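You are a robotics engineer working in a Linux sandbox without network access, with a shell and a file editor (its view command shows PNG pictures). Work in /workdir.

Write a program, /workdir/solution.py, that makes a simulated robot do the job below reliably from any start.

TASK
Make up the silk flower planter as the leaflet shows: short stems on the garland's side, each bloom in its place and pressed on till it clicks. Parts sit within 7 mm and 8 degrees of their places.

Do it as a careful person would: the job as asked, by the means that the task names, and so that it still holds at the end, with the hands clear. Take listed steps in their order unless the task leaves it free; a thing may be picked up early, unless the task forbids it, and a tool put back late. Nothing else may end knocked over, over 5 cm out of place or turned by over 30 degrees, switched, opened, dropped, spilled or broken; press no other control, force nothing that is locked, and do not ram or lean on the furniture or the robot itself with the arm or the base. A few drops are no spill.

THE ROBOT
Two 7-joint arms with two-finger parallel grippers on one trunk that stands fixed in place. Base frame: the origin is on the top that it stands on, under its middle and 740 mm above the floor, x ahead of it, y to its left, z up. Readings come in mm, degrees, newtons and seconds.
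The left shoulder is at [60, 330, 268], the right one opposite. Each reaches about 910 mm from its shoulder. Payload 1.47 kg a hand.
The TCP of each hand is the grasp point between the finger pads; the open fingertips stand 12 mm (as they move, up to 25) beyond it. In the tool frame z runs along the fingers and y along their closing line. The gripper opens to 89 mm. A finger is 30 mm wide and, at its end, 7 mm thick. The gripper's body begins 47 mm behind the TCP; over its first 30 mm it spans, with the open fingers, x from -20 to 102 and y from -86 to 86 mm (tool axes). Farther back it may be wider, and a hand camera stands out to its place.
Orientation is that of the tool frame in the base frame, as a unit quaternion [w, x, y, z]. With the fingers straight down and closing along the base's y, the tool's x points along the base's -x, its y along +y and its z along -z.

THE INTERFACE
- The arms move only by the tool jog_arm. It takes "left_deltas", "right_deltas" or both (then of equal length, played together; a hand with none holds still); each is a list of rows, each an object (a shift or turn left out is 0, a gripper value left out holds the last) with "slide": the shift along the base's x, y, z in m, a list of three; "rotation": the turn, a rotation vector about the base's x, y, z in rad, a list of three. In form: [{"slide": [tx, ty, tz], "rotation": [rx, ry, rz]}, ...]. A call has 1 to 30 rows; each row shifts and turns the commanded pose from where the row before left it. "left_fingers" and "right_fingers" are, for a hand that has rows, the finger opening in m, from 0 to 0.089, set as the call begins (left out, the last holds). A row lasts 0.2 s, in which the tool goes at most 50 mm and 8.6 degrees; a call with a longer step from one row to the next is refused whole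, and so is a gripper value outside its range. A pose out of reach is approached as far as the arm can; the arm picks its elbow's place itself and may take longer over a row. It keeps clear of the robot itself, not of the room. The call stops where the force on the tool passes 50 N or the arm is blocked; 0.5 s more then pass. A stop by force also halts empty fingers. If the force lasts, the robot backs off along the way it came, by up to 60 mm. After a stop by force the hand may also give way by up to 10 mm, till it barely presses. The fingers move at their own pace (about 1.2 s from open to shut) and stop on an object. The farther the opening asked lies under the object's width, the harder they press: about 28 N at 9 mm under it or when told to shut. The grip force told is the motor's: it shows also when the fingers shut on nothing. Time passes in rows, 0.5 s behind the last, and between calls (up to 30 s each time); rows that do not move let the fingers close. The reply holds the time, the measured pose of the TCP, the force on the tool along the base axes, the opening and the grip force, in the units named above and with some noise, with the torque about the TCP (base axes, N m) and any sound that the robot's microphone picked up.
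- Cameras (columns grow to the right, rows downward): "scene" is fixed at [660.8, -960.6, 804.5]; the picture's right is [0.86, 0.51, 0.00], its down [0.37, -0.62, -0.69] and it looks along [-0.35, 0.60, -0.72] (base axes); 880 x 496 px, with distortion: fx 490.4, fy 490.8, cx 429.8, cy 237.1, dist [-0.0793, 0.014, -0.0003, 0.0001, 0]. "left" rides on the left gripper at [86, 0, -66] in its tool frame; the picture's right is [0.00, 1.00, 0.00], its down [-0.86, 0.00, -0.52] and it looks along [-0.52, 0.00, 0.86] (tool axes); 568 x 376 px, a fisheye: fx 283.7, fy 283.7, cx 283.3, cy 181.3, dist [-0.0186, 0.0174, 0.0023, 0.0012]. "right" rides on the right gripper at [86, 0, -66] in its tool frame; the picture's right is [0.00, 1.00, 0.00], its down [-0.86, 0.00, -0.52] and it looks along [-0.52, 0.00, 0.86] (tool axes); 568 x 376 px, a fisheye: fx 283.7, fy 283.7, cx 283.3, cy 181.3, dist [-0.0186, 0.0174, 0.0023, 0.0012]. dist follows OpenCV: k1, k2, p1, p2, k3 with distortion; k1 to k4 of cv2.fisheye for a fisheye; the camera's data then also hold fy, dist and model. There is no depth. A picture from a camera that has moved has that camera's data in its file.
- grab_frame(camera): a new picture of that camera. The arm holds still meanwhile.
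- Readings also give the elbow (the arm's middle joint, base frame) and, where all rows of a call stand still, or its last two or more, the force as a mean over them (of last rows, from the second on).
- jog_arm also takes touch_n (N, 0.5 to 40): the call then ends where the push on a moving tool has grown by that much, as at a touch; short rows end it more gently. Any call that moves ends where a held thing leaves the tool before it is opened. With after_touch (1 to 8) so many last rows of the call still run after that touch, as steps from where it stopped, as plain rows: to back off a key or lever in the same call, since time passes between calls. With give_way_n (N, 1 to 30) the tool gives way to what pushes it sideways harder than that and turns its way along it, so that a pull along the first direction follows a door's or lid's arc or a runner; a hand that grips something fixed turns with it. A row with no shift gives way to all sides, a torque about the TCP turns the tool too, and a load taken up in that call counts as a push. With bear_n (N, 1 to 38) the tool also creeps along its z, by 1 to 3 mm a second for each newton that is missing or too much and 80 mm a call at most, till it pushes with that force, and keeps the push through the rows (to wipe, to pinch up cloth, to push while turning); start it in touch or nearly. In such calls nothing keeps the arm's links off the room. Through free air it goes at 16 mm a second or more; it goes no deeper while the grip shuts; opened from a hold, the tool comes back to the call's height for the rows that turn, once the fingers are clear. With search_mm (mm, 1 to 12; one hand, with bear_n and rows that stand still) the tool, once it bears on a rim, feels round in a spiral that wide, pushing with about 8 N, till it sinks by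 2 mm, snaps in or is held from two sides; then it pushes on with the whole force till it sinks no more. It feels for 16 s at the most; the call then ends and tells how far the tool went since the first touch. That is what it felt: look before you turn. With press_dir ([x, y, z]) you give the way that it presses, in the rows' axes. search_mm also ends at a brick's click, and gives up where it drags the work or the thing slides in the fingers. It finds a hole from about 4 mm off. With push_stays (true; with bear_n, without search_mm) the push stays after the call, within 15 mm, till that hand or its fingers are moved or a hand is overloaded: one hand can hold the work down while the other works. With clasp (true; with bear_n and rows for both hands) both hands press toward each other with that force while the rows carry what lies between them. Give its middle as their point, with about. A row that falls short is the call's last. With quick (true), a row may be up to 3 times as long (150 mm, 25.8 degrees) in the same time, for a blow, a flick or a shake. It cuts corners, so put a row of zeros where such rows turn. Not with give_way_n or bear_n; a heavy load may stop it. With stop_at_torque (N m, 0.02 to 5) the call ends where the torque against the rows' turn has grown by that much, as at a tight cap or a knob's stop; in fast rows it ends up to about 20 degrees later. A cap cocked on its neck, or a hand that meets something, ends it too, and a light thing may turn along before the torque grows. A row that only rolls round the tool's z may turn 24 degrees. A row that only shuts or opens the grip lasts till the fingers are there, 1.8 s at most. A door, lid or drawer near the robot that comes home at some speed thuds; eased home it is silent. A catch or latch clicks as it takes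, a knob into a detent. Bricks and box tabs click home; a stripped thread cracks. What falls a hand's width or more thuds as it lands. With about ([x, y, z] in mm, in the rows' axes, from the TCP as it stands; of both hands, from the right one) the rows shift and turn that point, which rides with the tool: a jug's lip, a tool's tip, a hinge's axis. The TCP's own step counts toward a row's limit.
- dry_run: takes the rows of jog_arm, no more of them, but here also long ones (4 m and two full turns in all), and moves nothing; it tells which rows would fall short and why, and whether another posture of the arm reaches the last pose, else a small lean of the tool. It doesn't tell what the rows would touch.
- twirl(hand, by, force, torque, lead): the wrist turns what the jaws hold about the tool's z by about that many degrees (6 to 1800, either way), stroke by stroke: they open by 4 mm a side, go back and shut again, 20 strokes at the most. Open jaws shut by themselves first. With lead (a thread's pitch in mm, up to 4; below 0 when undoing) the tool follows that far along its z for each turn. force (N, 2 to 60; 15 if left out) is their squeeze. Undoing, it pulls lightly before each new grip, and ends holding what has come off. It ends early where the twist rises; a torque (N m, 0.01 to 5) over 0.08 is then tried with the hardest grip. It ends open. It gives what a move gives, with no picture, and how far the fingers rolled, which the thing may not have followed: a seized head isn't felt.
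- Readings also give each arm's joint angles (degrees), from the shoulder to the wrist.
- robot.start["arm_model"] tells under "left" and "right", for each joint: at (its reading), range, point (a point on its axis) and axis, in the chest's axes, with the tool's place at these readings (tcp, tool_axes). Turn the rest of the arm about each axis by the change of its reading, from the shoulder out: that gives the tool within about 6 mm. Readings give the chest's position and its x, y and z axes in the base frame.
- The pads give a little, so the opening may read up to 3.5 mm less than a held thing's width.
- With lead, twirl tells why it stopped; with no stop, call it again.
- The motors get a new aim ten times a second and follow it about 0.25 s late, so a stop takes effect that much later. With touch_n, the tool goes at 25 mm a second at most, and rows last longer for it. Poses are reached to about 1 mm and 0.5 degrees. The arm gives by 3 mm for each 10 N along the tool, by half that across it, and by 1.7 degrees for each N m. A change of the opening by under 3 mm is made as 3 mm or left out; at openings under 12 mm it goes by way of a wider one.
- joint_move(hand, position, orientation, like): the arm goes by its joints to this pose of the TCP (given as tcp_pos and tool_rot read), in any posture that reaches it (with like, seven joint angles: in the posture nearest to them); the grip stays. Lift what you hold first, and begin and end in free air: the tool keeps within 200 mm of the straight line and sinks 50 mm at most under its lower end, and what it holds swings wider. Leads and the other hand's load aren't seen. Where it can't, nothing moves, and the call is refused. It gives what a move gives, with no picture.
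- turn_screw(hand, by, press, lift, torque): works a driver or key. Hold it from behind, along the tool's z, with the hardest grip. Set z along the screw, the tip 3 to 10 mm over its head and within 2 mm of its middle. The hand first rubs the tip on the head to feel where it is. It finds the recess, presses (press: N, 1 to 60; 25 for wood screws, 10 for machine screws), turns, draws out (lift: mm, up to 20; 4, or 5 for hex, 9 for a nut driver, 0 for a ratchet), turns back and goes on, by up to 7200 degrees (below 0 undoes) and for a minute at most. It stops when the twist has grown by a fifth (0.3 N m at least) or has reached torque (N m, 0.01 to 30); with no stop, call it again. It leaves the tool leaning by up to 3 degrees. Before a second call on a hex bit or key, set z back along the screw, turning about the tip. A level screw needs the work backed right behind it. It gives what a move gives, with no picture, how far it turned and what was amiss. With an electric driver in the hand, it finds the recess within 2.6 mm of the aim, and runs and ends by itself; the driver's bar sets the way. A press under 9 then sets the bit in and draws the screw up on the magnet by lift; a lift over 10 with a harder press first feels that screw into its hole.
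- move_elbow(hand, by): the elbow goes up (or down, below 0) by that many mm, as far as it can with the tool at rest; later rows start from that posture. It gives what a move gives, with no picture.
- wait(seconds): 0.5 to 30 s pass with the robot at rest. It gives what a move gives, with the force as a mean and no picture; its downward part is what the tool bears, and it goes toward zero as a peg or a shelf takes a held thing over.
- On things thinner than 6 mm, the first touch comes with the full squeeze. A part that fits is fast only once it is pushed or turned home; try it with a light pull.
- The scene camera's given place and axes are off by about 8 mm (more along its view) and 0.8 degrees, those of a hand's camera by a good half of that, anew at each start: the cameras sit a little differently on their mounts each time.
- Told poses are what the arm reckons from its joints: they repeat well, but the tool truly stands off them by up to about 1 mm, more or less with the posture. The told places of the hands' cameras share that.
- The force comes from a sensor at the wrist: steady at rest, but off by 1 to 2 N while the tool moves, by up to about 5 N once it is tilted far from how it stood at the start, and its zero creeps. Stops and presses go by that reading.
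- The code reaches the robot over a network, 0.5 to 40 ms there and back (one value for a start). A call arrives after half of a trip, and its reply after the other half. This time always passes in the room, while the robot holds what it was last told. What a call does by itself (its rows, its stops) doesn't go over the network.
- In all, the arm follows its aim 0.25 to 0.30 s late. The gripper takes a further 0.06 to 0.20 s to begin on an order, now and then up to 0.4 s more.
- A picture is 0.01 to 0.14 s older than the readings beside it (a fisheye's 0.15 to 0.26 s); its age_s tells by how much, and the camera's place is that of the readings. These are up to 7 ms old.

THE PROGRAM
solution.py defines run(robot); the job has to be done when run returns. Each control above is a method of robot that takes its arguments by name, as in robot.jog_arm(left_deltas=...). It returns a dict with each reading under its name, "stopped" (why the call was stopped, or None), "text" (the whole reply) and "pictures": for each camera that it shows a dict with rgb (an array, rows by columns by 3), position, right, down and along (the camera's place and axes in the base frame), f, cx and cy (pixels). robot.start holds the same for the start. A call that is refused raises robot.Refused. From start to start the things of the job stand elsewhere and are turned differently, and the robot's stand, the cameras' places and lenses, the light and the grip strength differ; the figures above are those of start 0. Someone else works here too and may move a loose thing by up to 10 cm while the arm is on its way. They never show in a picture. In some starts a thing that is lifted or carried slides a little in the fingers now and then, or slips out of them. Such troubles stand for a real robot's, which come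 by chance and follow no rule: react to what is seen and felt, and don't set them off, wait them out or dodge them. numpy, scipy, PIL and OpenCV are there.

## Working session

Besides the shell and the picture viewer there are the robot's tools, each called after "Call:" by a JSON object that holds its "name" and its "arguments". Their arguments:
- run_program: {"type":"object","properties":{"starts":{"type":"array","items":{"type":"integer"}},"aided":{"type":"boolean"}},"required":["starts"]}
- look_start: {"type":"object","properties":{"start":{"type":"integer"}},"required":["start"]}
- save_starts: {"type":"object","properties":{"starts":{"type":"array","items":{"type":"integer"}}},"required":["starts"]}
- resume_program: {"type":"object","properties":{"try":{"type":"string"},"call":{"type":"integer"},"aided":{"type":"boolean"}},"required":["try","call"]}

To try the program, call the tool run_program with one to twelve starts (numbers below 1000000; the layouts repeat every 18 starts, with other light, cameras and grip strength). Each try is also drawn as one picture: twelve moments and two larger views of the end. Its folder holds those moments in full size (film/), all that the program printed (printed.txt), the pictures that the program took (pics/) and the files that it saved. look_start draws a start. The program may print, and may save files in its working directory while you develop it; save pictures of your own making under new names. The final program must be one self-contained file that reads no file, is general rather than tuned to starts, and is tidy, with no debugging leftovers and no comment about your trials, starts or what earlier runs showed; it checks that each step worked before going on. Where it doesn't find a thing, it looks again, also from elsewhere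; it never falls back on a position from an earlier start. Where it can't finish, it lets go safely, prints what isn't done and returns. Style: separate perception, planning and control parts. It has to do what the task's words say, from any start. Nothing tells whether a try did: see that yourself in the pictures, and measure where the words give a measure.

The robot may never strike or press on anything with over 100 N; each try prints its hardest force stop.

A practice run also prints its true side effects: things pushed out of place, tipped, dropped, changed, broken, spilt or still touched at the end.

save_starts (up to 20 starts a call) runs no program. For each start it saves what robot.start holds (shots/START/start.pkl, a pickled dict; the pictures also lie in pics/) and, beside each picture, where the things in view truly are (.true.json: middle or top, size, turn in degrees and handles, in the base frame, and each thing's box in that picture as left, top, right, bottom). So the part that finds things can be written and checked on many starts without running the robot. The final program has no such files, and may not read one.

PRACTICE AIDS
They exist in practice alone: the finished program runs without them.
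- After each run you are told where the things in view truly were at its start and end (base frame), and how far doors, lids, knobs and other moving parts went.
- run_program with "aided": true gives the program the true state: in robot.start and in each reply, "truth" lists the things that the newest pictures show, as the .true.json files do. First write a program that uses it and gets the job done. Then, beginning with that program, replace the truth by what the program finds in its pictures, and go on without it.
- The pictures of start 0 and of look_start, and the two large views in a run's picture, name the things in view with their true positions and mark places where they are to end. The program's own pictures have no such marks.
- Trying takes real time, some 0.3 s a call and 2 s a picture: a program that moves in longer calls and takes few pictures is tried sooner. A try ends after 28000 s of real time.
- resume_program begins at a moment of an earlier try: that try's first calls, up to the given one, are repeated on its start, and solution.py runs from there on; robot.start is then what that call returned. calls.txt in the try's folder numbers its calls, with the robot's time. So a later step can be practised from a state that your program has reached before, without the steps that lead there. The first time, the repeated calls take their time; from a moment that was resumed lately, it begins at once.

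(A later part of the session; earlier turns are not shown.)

Call:
{"name": "run_program", "arguments": {"starts": [0,1,5], "aided": true}}

```text
start 0: the program ran to its end; ended at 697 s after 458 calls; force stops 0; side effects: none; picture: runs/016_start0/film.png
truly, at the start (base frame, mm): garland planter middle [323.0, -425.0, 26.0], turned -132.0 degrees; stem holder middle [441.0, -217.0, 31.0], turned 149.0 degrees; short stem middle [164.0, -197.0, 12.0], turned -41.0 degrees; long stem middle [217.0, 60.0, 11.0], turned -24.0 degrees; short stem middle [182.0, -128.0, 66.0], turned -45.0 degrees; long stem middle [61.0, -202.0, 11.0], turned -40.0 degrees; short stem middle [269.0, -274.0, 12.0], turned -155.0 degrees; long stem middle [311.0, -34.0, 11.0], turned -87.0 degrees; silk bloom middle [551.0, -592.0, 20.0], turned -121.0 degrees; silk bloom middle [494.0, -547.0, 20.0], turned 102.0 degrees; silk bloom middle [702.0, -412.0, 20.0], turned -176.0 degrees; silk bloom middle [631.0, -378.0, 20.0], turned -142.0 degrees; silk bloom middle [531.0, -377.0, 30.0], turned -38.0 degrees; silk bloom middle [663.0, -575.0, 20.0], turned -35.0 degrees; planter leaflet middle [550.0, -11.0, 133.0], turned -45.0 degrees; stem block middle [202.0, -103.0, 18.0], turned -45.0 degrees
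truly, at the end (base frame, mm): garland planter middle [323.0, -424.0, 26.0], turned -132.0 degrees; stem holder middle [323.0, -423.0, 39.0], turned 48.0 degrees; short stem middle [164.0, -197.0, 12.0], turned -41.0 degrees; long stem middle [317.0, -446.0, 115.0], turned 144.0 degrees; short stem middle [182.0, -128.0, 66.0], turned -45.0 degrees; long stem middle [417.0, -605.0, 8.0], turned -173.0 degrees; short stem middle [269.0, -274.0, 12.0], turned -155.0 degrees; long stem middle [372.0, -386.0, 115.0], turned 168.0 degrees; silk bloom middle [551.0, -592.0, 20.0], turned -121.0 degrees; silk bloom middle [494.0, -547.0, 20.0], turned 102.0 degrees; silk bloom middle [702.0, -412.0, 20.0], turned -176.0 degrees; silk bloom middle [631.0, -378.0, 20.0], turned -142.0 degrees; silk bloom middle [531.0, -377.0, 30.0], turned -38.0 degrees; silk bloom middle [663.0, -575.0, 20.0], turned -35.0 degrees
 jog 1 [ 421.1 -610.3   30.4] F [ 1.7 -2.4  0.5] w 5.9 27.8  
[352  541s cpu  55] picked right long [ 420.1 -604.6    9.6] -> [ 264.  -510.3  114.5] mount True cost 27+12+8 open 26 w 5.9
[359  548s cpu  55] load dfoot [ 1.1 -1.6 -1.3] dang 1.3 | err mid [2.6 4.6 1.3] foot [ 14.3 -63.9   2.6] tip [-9.1 73.2 -0.1] lean 38.4/37
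[359  548s cpu  55] holder err [-0.4  1.2 -0.1] yaw -0.29 tilt 0.0/0
[363  554s cpu  55] TROUBLE the long stem is not seen in the hand ['advance', 'plant_stem', 'bring', 'check_load']
Trouble: the long stem is not seen in the hand.
[369  565s cpu  55] load dfoot [-0.   0.1 -1.7] dang 0.9 | err mid [ 1.5  5.3 -0.9] foot [  13.1 -114.2    2.9] tip [-10.1 124.8  -4.6] lean 83.4/81
[411  620s cpu  62] stock 10 views; unseen [] | holder[323,-422,39] leaflet[531,-29,132] planter[323,-423,26] block[202,-101,18] board[569,-469,5] short[270,-272,16] long[422,-603,9] short[164,-195,17] short[172,-131,67] red[494,-546,27] red[663,-573,28] white[631,-377,28] yellow[531,-376,37] yellow[551,-591,28] purple[702,-410,25] long[376,-386,114] long[320,-448,115]
[411  620s cpu  66] PLAN right long [ 422.4 -602.8    9.4] -> [ 264.1 -510.4  114.5] mount True cost 36+18+8 open 26
[417  636s cpu  66] restudy long moved [-0.3 -0.6  0.2] err mid [ 2.1  4.7 -1.4] foot [  15.5 -118.2   -1.1] tip [-11.3 127.5  -1.7] lean 86.2/86
[422  649s cpu  70]    jog 9 [ 419.6 -605.7   34. ] F [ 1.9 -0.3 -0.4] w 26.5 0.1  
[423  650s cpu  70]    jog 1 [ 419.6 -605.7   34. ] F [ 2.1 -0.3 -0.3] w 5.9 26.9  
[425  655s cpu  70] picked right long [ 422.1 -603.3    9.6] -> [ 264.1 -510.4  114.5] mount True cost 36+16+8 open 26 w 5.9
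[425  655s cpu  70] REFUSED joint_move it found no way there; nothing moved
[425  655s cpu  70] REFUSED joint_move it found no way there; nothing moved
[425  655s cpu  70] REFUSED joint_move it found no way there; nothing moved
[434  665s cpu  71] load dfoot [ 0.8 -0.3 -0.5] dang 0.6 | err mid [ 0.5  5.6 -0.4] foot [ 50.9 -56.7  -0.3] tip [-49.9  67.8  -0.5] lean 40.1/40
[434  665s cpu  71] holder err [-0.4  1.  -0.2] yaw -0.21 tilt 0.0/0
[439  672s cpu  71] TROUBLE the long stem is not seen in the hand ['advance', 'plant_stem', 'bring', 'check_load']
Trouble: the long stem is not seen in the hand.
[445  684s cpu  71] load dfoot [-0.7  1.5 -1.2] dang 0.7 | err mid [ 4.1  1.9 -1.9] foot [-72.9 -93.8  -1.1] tip [81.1 97.6 -2.7] lean 82.5/82
Not done: long, short, short, short, red, white, red, yellow, purple, yellow
[451  697s cpu  71] end; pictures 101

start 1: the program ran to its end; ended at 880 s after 529 calls; force stops 0; side effects: none; picture: runs/016_start1/film.png
truly, at the start (base frame, mm): garland planter middle [322.0, -246.0, 26.0], turned -46.0 degrees; stem holder middle [411.0, -211.0, 31.0], turned -45.0 degrees; short stem middle [396.0, -51.0, 12.0], turned 151.0 degrees; long stem middle [311.0, -36.0, 11.0], turned 70.0 degrees; short stem middle [147.0, -93.0, 66.0], turned -45.0 degrees; long stem middle [138.0, -214.0, 11.0], turned -75.0 degrees; short stem middle [231.0, 16.0, 12.0], turned 129.0 degrees; long stem middle [296.0, 173.0, 14.0], turned -173.0 degrees; silk bloom middle [332.0, -389.0, 20.0], turned -20.0 degrees; silk bloom middle [621.0, -345.0, 20.0], turned -51.0 degrees; silk bloom middle [627.0, -542.0, 20.0], turned 14.0 degrees; silk bloom middle [497.0, -399.0, 30.0], turned -70.0 degrees; silk bloom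 middle [290.0, -327.0, 20.0], turned -129.0 degrees; silk bloom middle [441.0, -503.0, 20.0], turned -175.0 degrees; planter leaflet middle [549.0, 12.0, 133.0], turned -47.0 degrees; bloom board middle [545.0, -449.0, 12.0], turned -44.0 degrees
truly, at the end (base frame, mm): garland planter middle [321.0, -247.0, 26.0], turned -45.0 degrees; stem holder middle [320.0, -247.0, 39.0], turned 135.0 degrees; short stem middle [396.0, -51.0, 12.0], turned 151.0 degrees; long stem middle [402.0, -310.0, 115.0], turned 174.0 degrees; short stem middle [147.0, -93.0, 66.0], turned -45.0 degrees; long stem middle [516.0, -216.0, 8.0], turned -126.0 degrees; short stem middle [231.0, 16.0, 12.0], turned 129.0 degrees; long stem middle [296.0, 173.0, 14.0], turned -173.0 degrees; silk bloom middle [332.0, -389.0, 20.0], turned -20.0 degrees; silk bloom middle [621.0, -345.0, 20.0], turned -51.0 degrees; silk bloom middle [627.0, -542.0, 20.0], turned 14.0 degrees; silk bloom middle [497.0, -399.0, 30.0], turned -70.0 degrees; silk bloom middle [290.0, -327.0, 20.0], turned -129.0 degrees; silk bloom middle [441.0, -503.0, 20.0], turned -175.0 degrees
 742s cpu 135] PLAN right long [310.3 -35.5  14.3] -> [ 407.6 -310.   114.5] mount True cost 12+33+8 open 26
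[462  767s cpu 135] restudy long moved [-0.8 -0.   0.8] err mid [-1.5  0.5  1. ] foot [-1.8  0.7  0.5] tip [-1.2  0.3  1.6] lean 82.7/83
[468  779s cpu 138]    jog 9 [308.1 -40.5  32.6] F [1.  0.2 0. ] w 25.7 0.1  
[469  780s cpu 138]    jog 1 [308.1 -40.5  32.6] F [ 1.   0.6 -0.3] w 6.0 23.5  
[471  785s cpu 138] picked right long [309.5 -35.5  15. ] -> [ 407.6 -310.   114.5] mount True cost 12+29+9 open 26 w 6.0
[478  794s cpu 138] load dfoot [-0.9 -2.1 -0.1] dang 1.1 | err mid [1.6 3.  2.9] foot [11.4 -7.   2.1] tip [-8.2 13.1  3.6] lean 39.2/40
[478  794s cpu 138] holder err [-1.3  0.2 -0.2] yaw -0.11 tilt 0.0/0
[483  801s cpu 138] load dfoot [-0.5  1.1  0.5] dang 0.9 | err mid [4.9 0.4 0.8] foot [ 2.6 -1.   0.8] tip [7.2 1.8 0.8] lean 1.1/1
[484  802s cpu 138]    jog 1 [ 423.1 -310.3  160.2] F [ 1.1  0.1 -0.4] w 6.0 24.2  
[485  804s cpu 138]    jog 9 [ 423.4 -310.3  149.1] F [ 1.4  0.6 -0.6] w 6.0 24.0  
[486  808s cpu 138]    jog 8 [ 423.2 -310.3  111.4] F [1.2 0.2 1.2] w 6.0 23.8  
[494  819s cpu 138] stem stands 5 err mid [ 3.3 -0.1 -0.4] foot [ 3.7  0.  -0.4] tip [ 2.9 -0.2 -0.4] lean 0.3/0
[494  819s cpu 145] PLAN right long [ 137.8 -213.1   15.3] -> [ 345.8 -250.4  114.3] mount True cost 17+56+11 open 26
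[501  832s cpu 145] restudy long moved [-1.2  0.4 -0.3] err mid [-1.4  1.3  1. ] foot [-1.8  1.2  0.6] tip [-1.   1.5  1.4] lean 82.8/83
[509  848s cpu 149]    jog 9 [ 143.5 -217.4   34.7] F [ 0.9  0.5 -0.8] w 26.0 0.0  
[510  849s cpu 149]    jog 1 [ 143.5 -217.4   34.6] F [ 1.   0.4 -0.7] w 6.0 24.1  
[512  854s cpu 149] picked right long [ 136.6 -212.7   15. ] -> [ 345.8 -250.4  114.3] mount True cost 35+52+13 open 26 w 6.0
[513  856s cpu 150] REFUSED joint_move it found no way there; nothing moved
[514  858s cpu 150] REFUSED joint_move it found no way there; nothing moved
[514  858s cpu 150] REFUSED joint_move it found no way there; nothing moved
[515  860s cpu 150] REFUSED joint_move it found no way there; nothing moved
[515  860s cpu 150] TROUBLE the right arm finds no free way ['run', 'advance', 'plant_stem', 'inspect', 'travel']
Trouble: the right arm finds no free way.
[520  868s cpu 150] load dfoot [-1.8  0.9 -0.2] dang 0.2 | err mid [0.8 1.6 0.8] foot [  6.5 -96.7   1.6] tip [ -4.9 100.    0.1] lean 82.5/82
Not done: long, long, short, short, short, red, white, red, yellow, purple, yellow
[525  880s cpu 150] end; pictures 116

start 5: the program ran to its end; ended at 1049 s after 689 calls; force stops 0; side effects: none; picture: runs/016_start5/film.png
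truly, at the start (base frame, mm): garland planter middle [339.0, 269.0, 26.0], turned -135.0 degrees; stem holder middle [496.0, 221.0, 31.0], turned -142.0 degrees; short stem middle [365.0, 587.0, 12.0], turned -12.0 degrees; long stem middle [630.0, 420.0, 11.0], turned 49.0 degrees; short stem middle [620.0, 348.0, 12.0], turned 14.0 degrees; long stem middle [262.0, 378.0, 11.0], turned -135.0 degrees; short stem middle [411.0, 448.0, 12.0], turned -71.0 degrees; long stem middle [510.0, 365.0, 94.0], turned -135.0 degrees; silk bloom middle [194.0, -70.0, 20.0], turned 178.0 degrees; silk bloom middle [242.0, 68.0, 20.0], turned -71.0 degrees; silk bloom middle [378.0, 104.0, 20.0], turned -48.0 degrees; silk bloom middle [183.0, 359.0, 20.0], turned -97.0 degrees; silk bloom middle [81.0, -43.0, 20.0], turned -62.0 degrees; silk bloom middle [82.0, 137.0, 17.0], turned -149.0 degrees; stem block middle [534.0, 435.0, 18.0], turned -135.0 degrees; planter leaflet middle [638.0, 58.0, 133.0], turned -125.0 degrees
truly, at the end (base frame, mm): garland planter middle [340.0, 269.0, 26.0], turned -135.0 degrees; stem holder middle [340.0, 269.0, 39.0], turned -135.0 degrees; short stem middle [286.0, 233.0, 87.0], turned -62.0 degrees; long stem middle [333.0, 245.0, 115.0], turned 149.0 degrees; short stem middle [404.0, 351.0, 87.0], turned -83.0 degrees; long stem middle [393.0, 303.0, 115.0], turned 164.0 degrees; short stem middle [347.0, 293.0, 87.0], turned -46.0 degrees; long stem middle [275.0, 188.0, 115.0], turned 117.0 degrees; silk bloom middle [194.0, -70.0, 20.0], turned 178.0 degrees; silk bloom middle [400.0, 300.0, 215.0], turned 94.0 degrees; silk bloom middle [378.0, 104.0, 20.0], turned -48.0 degrees; silk bloom middle [183.0, 359.0, 20.0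], turned -97.0 degrees; silk bloom middle [81.0, -43.0, 20.0], turned -62.0 degrees; silk bloom middle [82.0, 137.0, 17.0], turned -149.0 degrees
cpu 125] stock 10 views; unseen [] | holder[341,268,39] leaflet[616,74,132] planter[340,269,26] block[535,435,18] board[158,96,5] red[537,267,26] red[81,138,17] white[183,358,26] yellow[81,-43,28] yellow[194,-69,28] purple[379,104,26] long[396,303,114] long[337,242,115] long[279,182,114] short[404,353,88] short[344,294,87] short[284,236,86]
[644  985s cpu 125] PLAN left red [537.5 266.8  26. ] -> [395.8 302.6 220.6] mount True cost 0+8+4 open 62
[653 1004s cpu 126] restudy red moved [ 0.1 -0.1  1.5] err mid [ 0.5 -0.3  0.5] foot [ 0.5 -0.3  0.5] tip [ 0.5 -0.3  0.5] lean 0.0/0
[658 1012s cpu 126]    jog 9 [544.3 273.1  34.9] F [1.  1.2 0.5] w 62.0 0.0  
[659 1014s cpu 126]    jog 1 [544.4 273.1  35. ] F [1.1 1.1 0.6] w 43.2 16.6  
[661 1018s cpu 126] picked left red [537.5 266.7  27.5] -> [395.8 302.6 220.6] mount True cost 0+4+4 open 62 w 43.2
[667 1024s cpu 126] load dfoot [-0.1  0.7 -0.3] dang 1.3 | err mid [0.4 0.3 1. ] foot [-0.8 -0.5  1.1] tip [1.5 1.  1. ] lean 9.2/8
[667 1024s cpu 126] stem 1 err mid [ 4.2 -1.  -0.7] foot [ 4.5 -0.9 -0.7] tip [ 3.9 -1.1 -0.7] lean 0.2/0
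[671 1030s cpu 127] load dfoot [ 0.1 -0.1  0.1] dang 0.6 | err mid [-0.2  0.8  1. ] foot [-0.1  1.6  1. ] tip [-0.3 -0.1  1. ] lean 0.7/2
[671 1030s cpu 127] stem 1 err mid [ 4.1 -0.9 -0.4] foot [ 4.5 -0.8 -0.4] tip [ 3.6 -1.1 -0.4] lean 0.3/0
[672 1030s cpu 127]    jog 1 [404.9 304.1 241.8] F [1.3 0.8 0.5] w 43.2 16.6  
[673 1033s cpu 127]    jog 9 [405.  304.1 232.2] F [1.4 0.8 0.4] w 43.2 16.7  
[674 1034s cpu 127]    jog 1 [405.6 303.9 231.4] F [1.4 0.7 2.9] w 43.2 16.6  
[675 1034s cpu 127]    jog 1 [406.2 304.2 231.3] F [1.5 0.6 5. ] w 43.2 16.6  
[676 1035s cpu 127]    jog 1 [406.4 304.1 231.1] F [1.6 0.5 7. ] w 43.2 17.0  
[677 1036s cpu 127]    jog 1 [407.1 303.6 230.7] F [1.7 0.4 9.3] w 43.2 16.7  
[678 1037s cpu 127]    jog 1 [407.1 303.5 230.6] F [ 1.6  0.4 11.5] w 43.2 17.6  
[679 1037s cpu 127]    jog 1 [407.2 303.4 230.5] F [ 1.6  0.5 13.7] w 43.2 17.0  
[680 1038s cpu 127]    jog 1 [407.6 303.4 230.7] F [ 1.5  0.7 15.9] w 43.2 17.1  
[681 1039s cpu 127]    jog 1 [408.7 303.6 230.4] F [ 1.4  0.9 17.8] w 43.2 16.8  
[682 1040s cpu 127]    jog 1 [408.7 303.6 229.7] F [ 1.2  0.5 18.7] w 43.2 17.1  ['heard: snap']
[684 1045s cpu 127] TROUBLE the left hand came to a stop 9 mm from its aim ['press_bloom', 'let_go', 'withdraw', 'glide']
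Trouble: the left hand came to a stop 9 mm from its aim.
Not done: white, red, yellow, purple, yellow
[686 1049s cpu 127] end; pictures 150
```

```bash
cd /workdir && for k in 0 1 5; do echo "== $k"; grep -v "jog \|^Trouble" runs/016_start$k/printed.txt | cut -c1-190 | grep -v "stock\|picked" | head -75; done
```

```text
== 0
[ 52   66s cpu   3] calib right [3.97, 1.02, 0.53, -0.14, 0.05, 0.66] True
[ 52   66s cpu  12] PLAN right holder [ 440.4 -216.2   31. ] -> [ 322.9 -423.7   39. ] mount True cost 0+3+16 open 76
[ 62   92s cpu  14] calib right [3.34, 0.2, 0.5, -0.26, 0.13, 0.67] True
[ 69  102s cpu  14] restudy holder moved [-0.  -0.1 -0.4] err [-0.6  0.7 -0.4] yaw -0.36 tilt 0.1/0
[ 84  126s cpu  14] load d [ 0.2  0.3 -0.9] 0.4 | err [0.4 0.6 0.1] yaw 0.51 tilt 11.4/11
[ 88  132s cpu  14] load d [-0.7  0.7  0.2] 0.7 | err [0.3 0.8 0.8] yaw -0.34 tilt 0.6/0
[100  153s cpu  14] garland True -132
[113  170s cpu  15] calib left [-2.54, -0.24, 12.5, 0.0, -0.15, -0.05] True
[113  170s cpu  16] PLAN right long [311.1 -31.9  13.9] -> [ 376.  -388.5  114.5] mount True cost 12+18+9 open 26
[123  186s cpu  17] restudy long moved [-0.2 -0.5  0.8] err mid [-0.1  1.6  0.7] foot [-0.7  1.5  0.2] tip [0.5 1.7 1.3] lean 82.7/83
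[138  211s cpu  18] load dfoot [ 0.  -0.5 -1.6] dang 0.8 | err mid [1.8 2.8 2.7] foot [11.5 -9.8  3.7] tip [-7.9 15.4  1.6] lean 41.0/40
[138  211s cpu  18] holder err [-0.6  0.8 -0.1] yaw -0.19 tilt 0.0/0
[143  218s cpu  19] load dfoot [-0.8  0.  -0.3] dang 0.3 | err mid [ 5.   0.1 -0. ] foot [ 3.1  0.2 -0. ] tip [ 6.9 -0.1 -0. ] lean 0.3/1
[154  234s cpu  19] stem stands 1 err mid [ 4.3  0.6 -1.1] foot [ 4.4  0.5 -1.1] tip [ 4.3  0.6 -1.1] lean 0.0/0
[154  234s cpu  20] PLAN right long [216.4  62.   14.5] -> [ 321.2 -448.5  114.5] mount True cost 12+13+9 open 26
[161  242s cpu  20] restudy long moved [-0.1 -0.6  0.2] err mid [-0.7  1.3  0.7] foot [-0.3  2.1  0.2] tip [-1.1  0.5  1.1] lean 82.7/83
[178  269s cpu  22] load dfoot [ 0.1 -2.5 -0.9] dang 1.3 | err mid [3.  0.9 2.2] foot [  0.3 -12.8   2.4] tip [ 5.8 14.7  2.1] lean 40.1/40
[178  269s cpu  22] holder err [-0.1  1.  -0.5] yaw -0.09 tilt 0.0/0
[183  276s cpu  22] load dfoot [-0.4  0.1 -0.1] dang 0.1 | err mid [ 4.  -2.2  0.3] foot [ 3.9 -2.2  0.3] tip [ 4.1 -2.3  0.3] lean 0.1/0
[194  292s cpu  22] stem stands 3 err mid [ 3.1 -1.8 -0.5] foot [ 3.1 -1.9 -0.5] tip [ 3.  -1.7 -0.5] lean 0.1/0
[194  292s cpu  26] PLAN right long [  60.5 -200.6   13.8] -> [ 264.4 -510.6  114. ] mount True cost 30+65+12 open 26
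[202  305s cpu  26] restudy long moved [ 0.3 -0.4  1.2] err mid [-0.2  1.   1. ] foot [-0.2  0.8  0.5] tip [-0.2  1.1  1.6] lean 82.6/83
[214  330s cpu  31] REFUSED joint_move it found no way there; nothing moved
[215  332s cpu  31] REFUSED joint_move it found no way there; nothing moved
[215  332s cpu  31] REFUSED joint_move it found no way there; nothing moved
[215  332s cpu  31] REFUSED joint_move it found no way there; nothing moved
[215  332s cpu  31] TROUBLE the right arm finds no free way ['run', 'advance', 'plant_stem', 'inspect', 'travel']
[219  338s cpu  32] load dfoot [-0.3 -0.9 -1.7] dang 0.9 | err mid [0.  1.8 0.4] foot [ -6.5 -80.3   2. ] tip [ 6.5 84.  -1.2] lean 83.1/82
[260  391s cpu  40] PLAN right long [ 554.6 -213.7    9.1] -> [ 264.  -510.5  114.5] mount True cost 25+16+10 open 26
[267  406s cpu  41] restudy long moved [-0.4  0.1  1. ] err mid [ 2.2  4.4 -0.9] foot [  13.2 -119.1   -0.4] tip [ -8.7 127.9  -1.4] lean 86.3/86
[283  433s cpu  42] load dfoot [ 0.2 -1.2 -0.5] dang 0.3 | err mid [2.3 4.9 1.2] foot [ 28.9 -65.8   1. ] tip [-24.4  75.6   1.5] lean 39.8/40
[283  433s cpu  42] holder err [-0.3  1.5 -0.4] yaw -0.25 tilt 0.0/0
[288  439s cpu  42] TROUBLE the long stem is not seen in the hand ['advance', 'plant_stem', 'bring', 'check_load']
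[294  451s cpu  43] load dfoot [-0.4  1.7 -2.5] dang 1.3 | err mid [ 4.2  2.7 -0.9] foot [-73.5 -90.2   1.5] tip [81.9 95.6 -3.2] lean 83.5/82
[336  505s cpu  52] PLAN right long [ 420.4 -604.5    9.3] -> [ 264.  -510.3  114.5] mount True cost 35+17+7 open 26
[344  524s cpu  53] restudy long moved [-0.3 -0.   0.3] err mid [ 4.1  1.4 -1.4] foot [-70.8 -97.7  -1.1] tip [ 79.  100.6  -1.7] lean 86.2/86
[359  548s cpu  55] load dfoot [ 1.1 -1.6 -1.3] dang 1.3 | err mid [2.6 4.6 1.3] foot [ 14.3 -63.9   2.6] tip [-9.1 73.2 -0.1] lean 38.4/37
[359  548s cpu  55] holder err [-0.4  1.2 -0.1] yaw -0.29 tilt 0.0/0
[363  554s cpu  55] TROUBLE the long stem is not seen in the hand ['advance', 'plant_stem', 'bring', 'check_load']
[369  565s cpu  55] load dfoot [-0.   0.1 -1.7] dang 0.9 | err mid [ 1.5  5.3 -0.9] foot [  13.1 -114.2    2.9] tip [-10.1 124.8  -4.6] lean 83.4/81
[411  620s cpu  66] PLAN right long [ 422.4 -602.8    9.4] -> [ 264.1 -510.4  114.5] mount True cost 36+18+8 open 26
[417  636s cpu  66] restudy long moved [-0.3 -0.6  0.2] err mid [ 2.1  4.7 -1.4] foot [  15.5 -118.2   -1.1] tip [-11.3 127.5  -1.7] lean 86.2/86
[425  655s cpu  70] REFUSED joint_move it found no way there; nothing moved
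[425  655s cpu  70] REFUSED joint_move it found no way there; nothing moved
[425  655s cpu  70] REFUSED joint_move it found no way there; nothing moved
[434  665s cpu  71] load dfoot [ 0.8 -0.3 -0.5] dang 0.6 | err mid [ 0.5  5.6 -0.4] foot [ 50.9 -56.7  -0.3] tip [-49.9  67.8  -0.5] lean 40.1/40
[434  665s cpu  71] holder err [-0.4  1.  -0.2] yaw -0.21 tilt 0.0/0
[439  672s cpu  71] TROUBLE the long stem is not seen in the hand ['advance', 'plant_stem', 'bring', 'check_load']
[445  684s cpu  71] load dfoot [-0.7  1.5 -1.2] dang 0.7 | err mid [ 4.1  1.9 -1.9] foot [-72.9 -93.8  -1.1] tip [81.1 97.6 -2.7] lean 82.5/82
Not done: long, short, short, short, red, white, red, yellow, purple, yellow
[451  697s cpu  71] end; pictures 101
== 1
[ 51   66s cpu   3] calib right [6.43, -0.2, -5.29, -0.11, 0.03, 0.43] True
[ 82  116s cpu  15] calib left [-1.24, -0.18, 0.56, 0.02, -0.13, 0.65] True
[103  161s cpu  30] dev 33 [ 23.  27.   5.   6.  15. 135.  52.] [27.9, 8.5, -4.6, 39.1, 16.0, 120.7, 46.5]
[145  235s cpu  67] PLAN right holder [ 409.9 -210.2   31. ] -> [ 321.  -245.2   39. ] mount True cost 0+30+14 open 76
[157  273s cpu  69] calib right [5.81, -0.34, -5.31, -0.13, 0.11, 0.42] True
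[163  280s cpu  69] restudy holder moved [-0.9  0.3  0.1] err [-2.   1.2  0.1] yaw -0.02 tilt 0.4/0
[177  300s cpu  70] load d [-0.4  0.1  0.2] 0.4 | err [-1.   0.4  0. ] yaw -0.31 tilt 11.8/12
[181  306s cpu  70] load d [-2.9 -0.8  1.5] 1.6 | err [ 0.1 -0.8 -1. ] yaw -0.04 tilt 1.4/0
[184  310s cpu  70] TROUBLE the holder sticks 23 mm above its place ['run', 'run', 'advance', 'seat_holder', 'sink']
[190  324s cpu  70] load d [ 7.8  0.7 -0.6] 10.0 | err [-1.3  1.1 -0.2] yaw 0.25 tilt 10.2/11
[190  324s cpu  70] TROUBLE the holder has shifted in the hand ['run', 'recover', 'set_down', 'aim']
[195  332s cpu  71] load d [0.  0.3 0.3] 0.1 | err [-1.5  0.8 -0.2] yaw -0.24 tilt 0.1/0
[254  417s cpu  88] PLAN right holder [ 415.9 -629.7   31. ] -> [ 320.4 -245.4   39. ] mount True cost 0+10+18 open 76
[255  428s cpu  89] dev 30 [ 47. -49.   0.  78.   0.  95.  29.] [17.2, -47.7, -3.5, 76.7, 25.3, 99.5, 11.7]
[263  438s cpu  89] restudy holder moved [-0.1 -0.1 -0.2] err [-1.3  0.2 -0.2] yaw 0.47 tilt 0.2/0
[268  446s cpu  89] TROUBLE the fingers came to a stop 9 mm short of the holder ['advance', 'pick', 'grip']
[394  646s cpu 127] PLAN right holder [ 415.4 -571.3   31. ] -> [ 320.7 -245.5   39. ] mount True cost 0+10+17 open 76
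[404  672s cpu 128] restudy holder moved [-0.2  0.  -0.3] err [-0.9  0.7 -0.3] yaw 0.16 tilt 0.3/0
[419  693s cpu 128] load d [-0.5  0.5 -0.4] 0.7 | err [-1.6  0.3 -0. ] yaw -0.81 tilt 11.3/11
[423  699s cpu 128] load d [ 0.8  0.6 -0. ] 0.7 | err [-1.   0.5  0.1] yaw -0.28 tilt 0.8/1
[440  724s cpu 128] garland True -45
[452  742s cpu 130] calib left [-2.51, 0.58, 0.69, 0.19, 0.17, 0.15] True
[452  742s cpu 135] PLAN right long [310.3 -35.5  14.3] -> [ 407.6 -310.   114.5] mount True cost 12+33+8 open 26
[462  767s cpu 135] restudy long moved [-0.8 -0.   0.8] err mid [-1.5  0.5  1. ] foot [-1.8  0.7  0.5] tip [-1.2  0.3  1.6] lean 82.7/83
[478  794s cpu 138] load dfoot [-0.9 -2.1 -0.1] dang 1.1 | err mid [1.6 3.  2.9] foot [11.4 -7.   2.1] tip [-8.2 13.1  3.6] lean 39.2/40
[478  794s cpu 138] holder err [-1.3  0.2 -0.2] yaw -0.11 tilt 0.0/0
[483  801s cpu 138] load dfoot [-0.5  1.1  0.5] dang 0.9 | err mid [4.9 0.4 0.8] foot [ 2.6 -1.   0.8] tip [7.2 1.8 0.8] lean 1.1/1
[494  819s cpu 138] stem stands 5 err mid [ 3.3 -0.1 -0.4] foot [ 3.7  0.  -0.4] tip [ 2.9 -0.2 -0.4] lean 0.3/0
[494  819s cpu 145] PLAN right long [ 137.8 -213.1   15.3] -> [ 345.8 -250.4  114.3] mount True cost 17+56+11 open 26
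[501  832s cpu 145] restudy long moved [-1.2  0.4 -0.3] err mid [-1.4  1.3  1. ] foot [-1.8  1.2  0.6] tip [-1.   1.5  1.4] lean 82.8/83
[513  856s cpu 150] REFUSED joint_move it found no way there; nothing moved
[514  858s cpu 150] REFUSED joint_move it found no way there; nothing moved
[514  858s cpu 150] REFUSED joint_move it found no way there; nothing moved
[515  860s cpu 150] REFUSED joint_move it found no way there; nothing moved
[515  860s cpu 150] TROUBLE the right arm finds no free way ['run', 'advance', 'plant_stem', 'inspect', 'travel']
[520  868s cpu 150] load dfoot [-1.8  0.9 -0.2] dang 0.2 | err mid [0.8 1.6 0.8] foot [  6.5 -96.7   1.6] tip [ -4.9 100.    0.1] lean 82.5/82
Not done: long, long, short, short, short, red, white, red, yellow, purple, yellow
[525  880s cpu 150] end; pictures 116
== 5
[ 50   67s cpu   4] calib left [-7.92, 3.84, 2.13, 0.01, -0.29, 0.01] True
[ 83  124s cpu  16] calib right [-1.76, 2.28, 1.38, 0.25, -0.35, -0.04] True
[112  176s cpu  44] PLAN left holder [497.  220.3  31. ] -> [340.3 268.2  39. ] mount True cost 0+10+15 open 76
[123  207s cpu  46] calib left [-7.91, 3.38, 2.35, -0.05, -0.29, 0.0] True
[129  214s cpu  46] restudy holder moved [-0.6  0.1  0. ] err [ 0.4 -0.6  0. ] yaw -0.39 tilt 0.1/0
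[144  236s cpu  46] load d [ 0.  -0.4 -0.2] 0.3 | err [0.1 0.4 0.1] yaw 0.27 tilt 11.3/11
[148  242s cpu  46] load d [-0.1 -0.2  0.1] 0.2 | err [ 0.5 -0.1 -0.2] yaw 0.25 tilt 0.4/0
[157  260s cpu  47] garland True -135
[170  281s cpu  48] calib right [-1.93, 1.98, 1.03, 0.19, -0.32, -0.14] True
[170  281s cpu  52] PLAN left long [263.3 377.5  13.8] -> [395.6 301.7 114.5] mount True cost 27+34+13 open 26
[179  298s cpu  52] restudy long moved [-0.4  0.4  1.3] err mid [ 0.9 -0.2  1.1] foot [0.5 0.1 0.5] tip [ 1.3 -0.4  1.6] lean 82.6/83
[190  322s cpu  57] REFUSED joint_move it found no way there; nothing moved
[191  324s cpu  57] REFUSED joint_move it found no way there; nothing moved
[192  325s cpu  57] REFUSED joint_move it found no way there; nothing moved
[200  334s cpu  57] load dfoot [ 0.   0.4 -1.1] dang 0.4 | err mid [3.2 1.9 4. ] foot [ 12.2 -34.6   4. ] tip [-5.8 38.3  4. ] lean 40.0/40
[200  334s cpu  57] holder err [-0.5  0.3  0.1] yaw 0.08 tilt 0.0/0
[205  340s cpu  57] load dfoot [-0.1 -0.1 -0.2] dang 0.2 | err mid [ 4.2 -1.8  1.2] foot [ 5.1 -1.3  1.2] tip [ 3.3 -2.3  1.2] lean 0.6/0
[216  356s cpu  58] stem stands 1 err mid [ 4.9 -1.6 -0.2] foot [ 5.5 -1.8 -0.2] tip [ 4.2 -1.5 -0.2] lean 0.4/0
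[216  356s cpu  62] PLAN left long [631.1 419.9  13.8] -> [337.  242.2 114.6] mount True cost 30+37+11 open 17
[223  369s cpu  62] restudy long moved [-1.2 -0.6  3. ] err mid [-0.1 -0.7  2.8] foot [-0.2 -0.6  2.5] tip [-0.  -0.8  3.2] lean 82.8/83
[239  397s cpu  67] load dfoot [-1.   0.8 -0.6] dang 0.3 | err mid [4.3 1.3 5. ] foot [  3.9 -19.5   5.4] tip [ 4.8 22.2  4.5] lean 39.4/39
[239  397s cpu  67] holder err [ 0.2  0.1 -0. ] yaw 0.05 tilt 0.0/0
[243  403s cpu  67] load dfoot [-0.8 -0.   0.5] dang 0.7 | err mid [ 5.5 -3.3  0.7] foot [ 4.6 -2.4  0.7] tip [ 6.4 -4.3  0.7] lean 0.8/0
[254  419s cpu  67] stem stands 3 err mid [ 3.6 -1.9 -0.4] foot [ 3.5 -1.7 -0.4] tip [ 3.6 -2.1 -0.4] lean 0.2/0
[254  419s cpu  69] PLAN left long [513.5 367.6  93.5] -> [277.4 182.5 114.5] mount True cost 12+8+8 open 26
[262  430s cpu  69] restudy long moved [-0.7  0.8  0.2] err mid [ 2.8  3.3 -0.3] foot [ 2.7  3.1 -0.3] tip [ 3.   3.6 -0.3] lean 0.2/0
[279  455s cpu  72] load dfoot [0.2 0.5 0.8] dang 0.3 | err mid [ 3.6 -3.   2.9] foot [11.8 13.3  2.1] tip [ -4.6 -19.2   3.7] lean 39.2/40
[279  455s cpu  72] holder err [ 0.6 -0.8  0.4] yaw -0.11 tilt 0.0/0
[284  462s cpu  72] load dfoot [-0.3 -0.3 -0.1] dang 0.2 | err mid [ 2.1 -4.8  0.3] foot [ 1.4 -3.2  0.3] tip [ 2.9 -6.5  0.3] lean 0.2/1
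[295  477s cpu  72] stem stands 5 err mid [ 2.8 -3.7 -0.2] foot [ 2.9 -3.6 -0.2] tip [ 2.7 -3.8 -0.2] lean 0.1/0
[295  477s cpu  74] PLAN left short [620.6 347.   15.4] -> [402.7 353.7  87.4] mount True cost 0+28+38 open 26
[302  491s cpu  74] restudy short moved [-1.5  0.   1.9] err mid [-1.  -1.   2.3] foot [-0.7 -1.5  1.9] tip [-1.2 -0.5  2.7] lean 77.6/78
[319  517s cpu  76] load dfoot [-0.1 -0.4 -0.7] dang 1.2 | err mid [-2.   3.4  2.8] foot [9.  6.4 3.2] tip [-13.    0.3   2.4] lean 28.8/28
[319  517s cpu  76] holder err [-0.5  0.2 -0.2] yaw -0.04 tilt 0.0/0
[323  523s cpu  76] load dfoot [-0.   0.  -0.3] dang 0.8 | err mid [-0.   2.7  0.7] foot [-0.3  2.7  0.7] tip [0.2 2.8 0.7] lean 1.0/1
[335  538s cpu  76] stem stands 0 err mid [-0.3  4.9  0.6] foot [-0.2  4.7  0.6] tip [-0.4  5.   0.6] lean 0.1/0
[335  538s cpu  77] PLAN left short [411.4 449.   16. ] -> [343.1 294.3  86.8] mount True cost 15+16+43 open 26
[341  546s cpu  78] restudy short moved [-0.3  0.   0.7] err mid [0.1 1.  1.8] foot [-0.2  0.8  1.4] tip [0.5 1.2 2.1] lean 77.7/78
[357  569s cpu  79] load dfoot [ 0.4  0.2 -0.6] dang 1.2 | err mid [-2.5 -0.4 -0.4] foot [ 3.  21.2  1.1] tip [ -8.1 -22.   -1.9] lean 50.8/49
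[357  569s cpu  79] holder err [0.5 0.4 0.3] yaw 0.02 tilt 0.0/0
[362  577s cpu  80] load dfoot [-0.1  0.1 -0.5] dang 1.2 | err mid [-1.8  2.2  0.6] foot [-1.1  1.3  0.6] tip [-2.5  3.2  0.6] lean 0.9/2
[374  592s cpu  80] stem stands 2 err mid [-2.8  2.8  0.7] foot [-2.8  2.9  0.7] tip [-2.9  2.8  0.7] lean 0.1/0
[374  592s cpu  81] PLAN left short [364.1 587.   15.3] -> [283.6 234.2  87.3] mount True cost 10+10+53 open 26
[382  605s cpu  81] restudy short moved [-0.3 -0.   1.6] err mid [-1.2 -0.   1.9] foot [-1.   0.3  1.3] tip [-1.4 -0.4  2.6] lean 77.4/78
[400  638s cpu  83] load dfoot [ 0.2 -0.2 -1.2] dang 2.1 | err mid [-2.3 -0.4  0.7] foot [-1.  17.   1.8] tip [ -3.7 -17.8  -0.4] lean 51.3/50
[400  638s cpu  83] holder err [0.2 0.4 0.4] yaw 0.07 tilt 0.0/0
[405  648s cpu  83] load dfoot [-0.6 -0.  -0.3] dang 0.4 | err mid [-0.2  3.   1. ] foot [0.3 1.2 1. ] tip [-0.6  4.8  1.1] lean 0.4/2
[423  670s cpu  84] stem stands 4 err mid [-2.6  3.2 -0.2] foot [-1.6  3.8 -0.2] tip [-3.7  2.6 -0.2] lean 1.5/1
[423  670s cpu  84] PLAN left red [242.9  67.8  25.8] -> [394.9 300.6 221.6] mount True cost 0+9+6 open 62
[432  682s cpu  85] restudy red moved [-0.5  0.   0.6] err mid [ 0.4 -0.1 -0.6] foot [ 0.4 -0.1 -0.6] tip [ 0.4 -0.1 -0.6] lean 0.0/0
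[446  701s cpu  85] load dfoot [0.1 0.3 0.4] dang 0.5 | err mid [-0.4 -0.  -0.8] foot [ 1.7 -3.  -0.8] tip [-2.6  2.9 -0.8] lean 9.1/9
[446  701s cpu  85] stem 1 err mid [ 4.2 -0.9 -0.4] foot [ 4.5 -0.9 -0.4] tip [ 3.9 -1.  -0.4] lean 0.2/0
[450  707s cpu  86] TROUBLE the red bloom is not seen in the hand ['advance', 'press_bloom', 'bring', 'check_load']
[455  716s cpu  86] load dfoot [-0.9  0.  -0.5] dang 0.4 | err mid [-0.4 -0.3  0.1] foot [-0.1 -0.2  0.1] tip [-0.7 -0.4  0.1] lean 0.4/1
[498  769s cpu 100] PLAN left red [506.5 171.3  25.8] -> [396.5 302.3 220.7] mount True cost 0+8+5 open 62
[506  791s cpu 100] restudy red moved [-0.8 -0.6  1.3] err mid [-0.3 -0.3  0.1] foot [-0.3 -0.3  0.1] tip [-0.3 -0.3  0.1] lean 0.0/0
[520  812s cpu 101] load dfoot [-0.8 -0.3 -0.6] dang 0.7 | err mid [0.3 0.2 1.3] foot [-2.8 -0.7  1.2] tip [3.5 1.1 1.4] lean 8.3/10
[520  812s cpu 101] stem 1 err mid [ 4.1 -0.5 -0.8] foot [ 4.4 -0.4 -0.8] tip [ 3.9 -0.6 -0.8] lean 0.2/0
[524  817s cpu 101] TROUBLE the red bloom is not seen in the hand ['advance', 'press_bloom', 'bring', 'check_load']
[529  826s cpu 102] load dfoot [0.3 0.4 0.2] dang 0.8 | err mid [-0.4 -0.2  0.3] foot [-0.5 -0.1  0.3] tip [-0.3 -0.3  0.3] lean 0.6/1
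[572  879s cpu 114] PLAN left red [506.  235.1  26.1] -> [395.9 302.3 220.7] mount True cost 0+9+4 open 62
[579  898s cpu 114] restudy red moved [-0.3 -0.5  0.7] err mid [ 0.7 -0.5 -0.2] foot [ 0.7 -0.5 -0.2] tip [ 0.7 -0.5 -0.2] lean 0.0/0
[593  917s cpu 115] load dfoot [-0.6 -0.  -0.6] dang 0.4 | err mid [ 0.5 -0.2  0.6] foot [-2.3 -1.6  0.6] tip [3.3 1.2 0.6] lean 8.5/9
[593  917s cpu 115] stem 1 err mid [ 4.1 -0.6 -0.9] foot [ 4.4 -0.5 -0.9] tip [ 3.8 -0.7 -0.9] lean 0.2/0
[597  923s cpu 115] TROUBLE the red bloom is not seen in the hand ['advance', 'press_bloom', 'bring', 'check_load']
[602  932s cpu 115] load dfoot [-0.4  0.2 -0.1] dang 0.4 | err mid [-0.1 -0.3  1.4] foot [ 0.1 -0.3  1.4] tip [-0.3 -0.3  1.4] lean 0.5/0
[644  985s cpu 125] PLAN left red [537.5 266.8  26. ] -> [395.8 302.6 220.6] mount True cost 0+8+4 open 62
[653 1004s cpu 126] restudy red moved [ 0.1 -0.1  1.5] err mid [ 0.5 -0.3  0.5] foot [ 0.5 -0.3  0.5] tip [ 0.5 -0.3  0.5] lean 0.0/0
[667 1024s cpu 126] load dfoot [-0.1  0.7 -0.3] dang 1.3 | err mid [0.4 0.3 1. ] foot [-0.8 -0.5  1.1] tip [1.5 1.  1. ] lean 9.2/8
[667 1024s cpu 126] stem 1 err mid [ 4.2 -1.  -0.7] foot [ 4.5 -0.9 -0.7] tip [ 3.9 -1.1 -0.7] lean 0.2/0
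[671 1030s cpu 127] load dfoot [ 0.1 -0.1  0.1] dang 0.6 | err mid [-0.2  0.8  1. ] foot [-0.1  1.6  1. ] tip [-0.3 -0.1  1. ] lean 0.7/2
[671 1030s cpu 127] stem 1 err mid [ 4.1 -0.9 -0.4] foot [ 4.5 -0.8 -0.4] tip [ 3.6 -1.1 -0.4] lean 0.3/0
[684 1045s cpu 127] TROUBLE the left hand came to a stop 9 mm from its aim ['press_bloom', 'let_go', 'withdraw', 'glide']
Not done: white, red, yellow, purple, yellow
[686 1049s cpu 127] end; pictures 150
```

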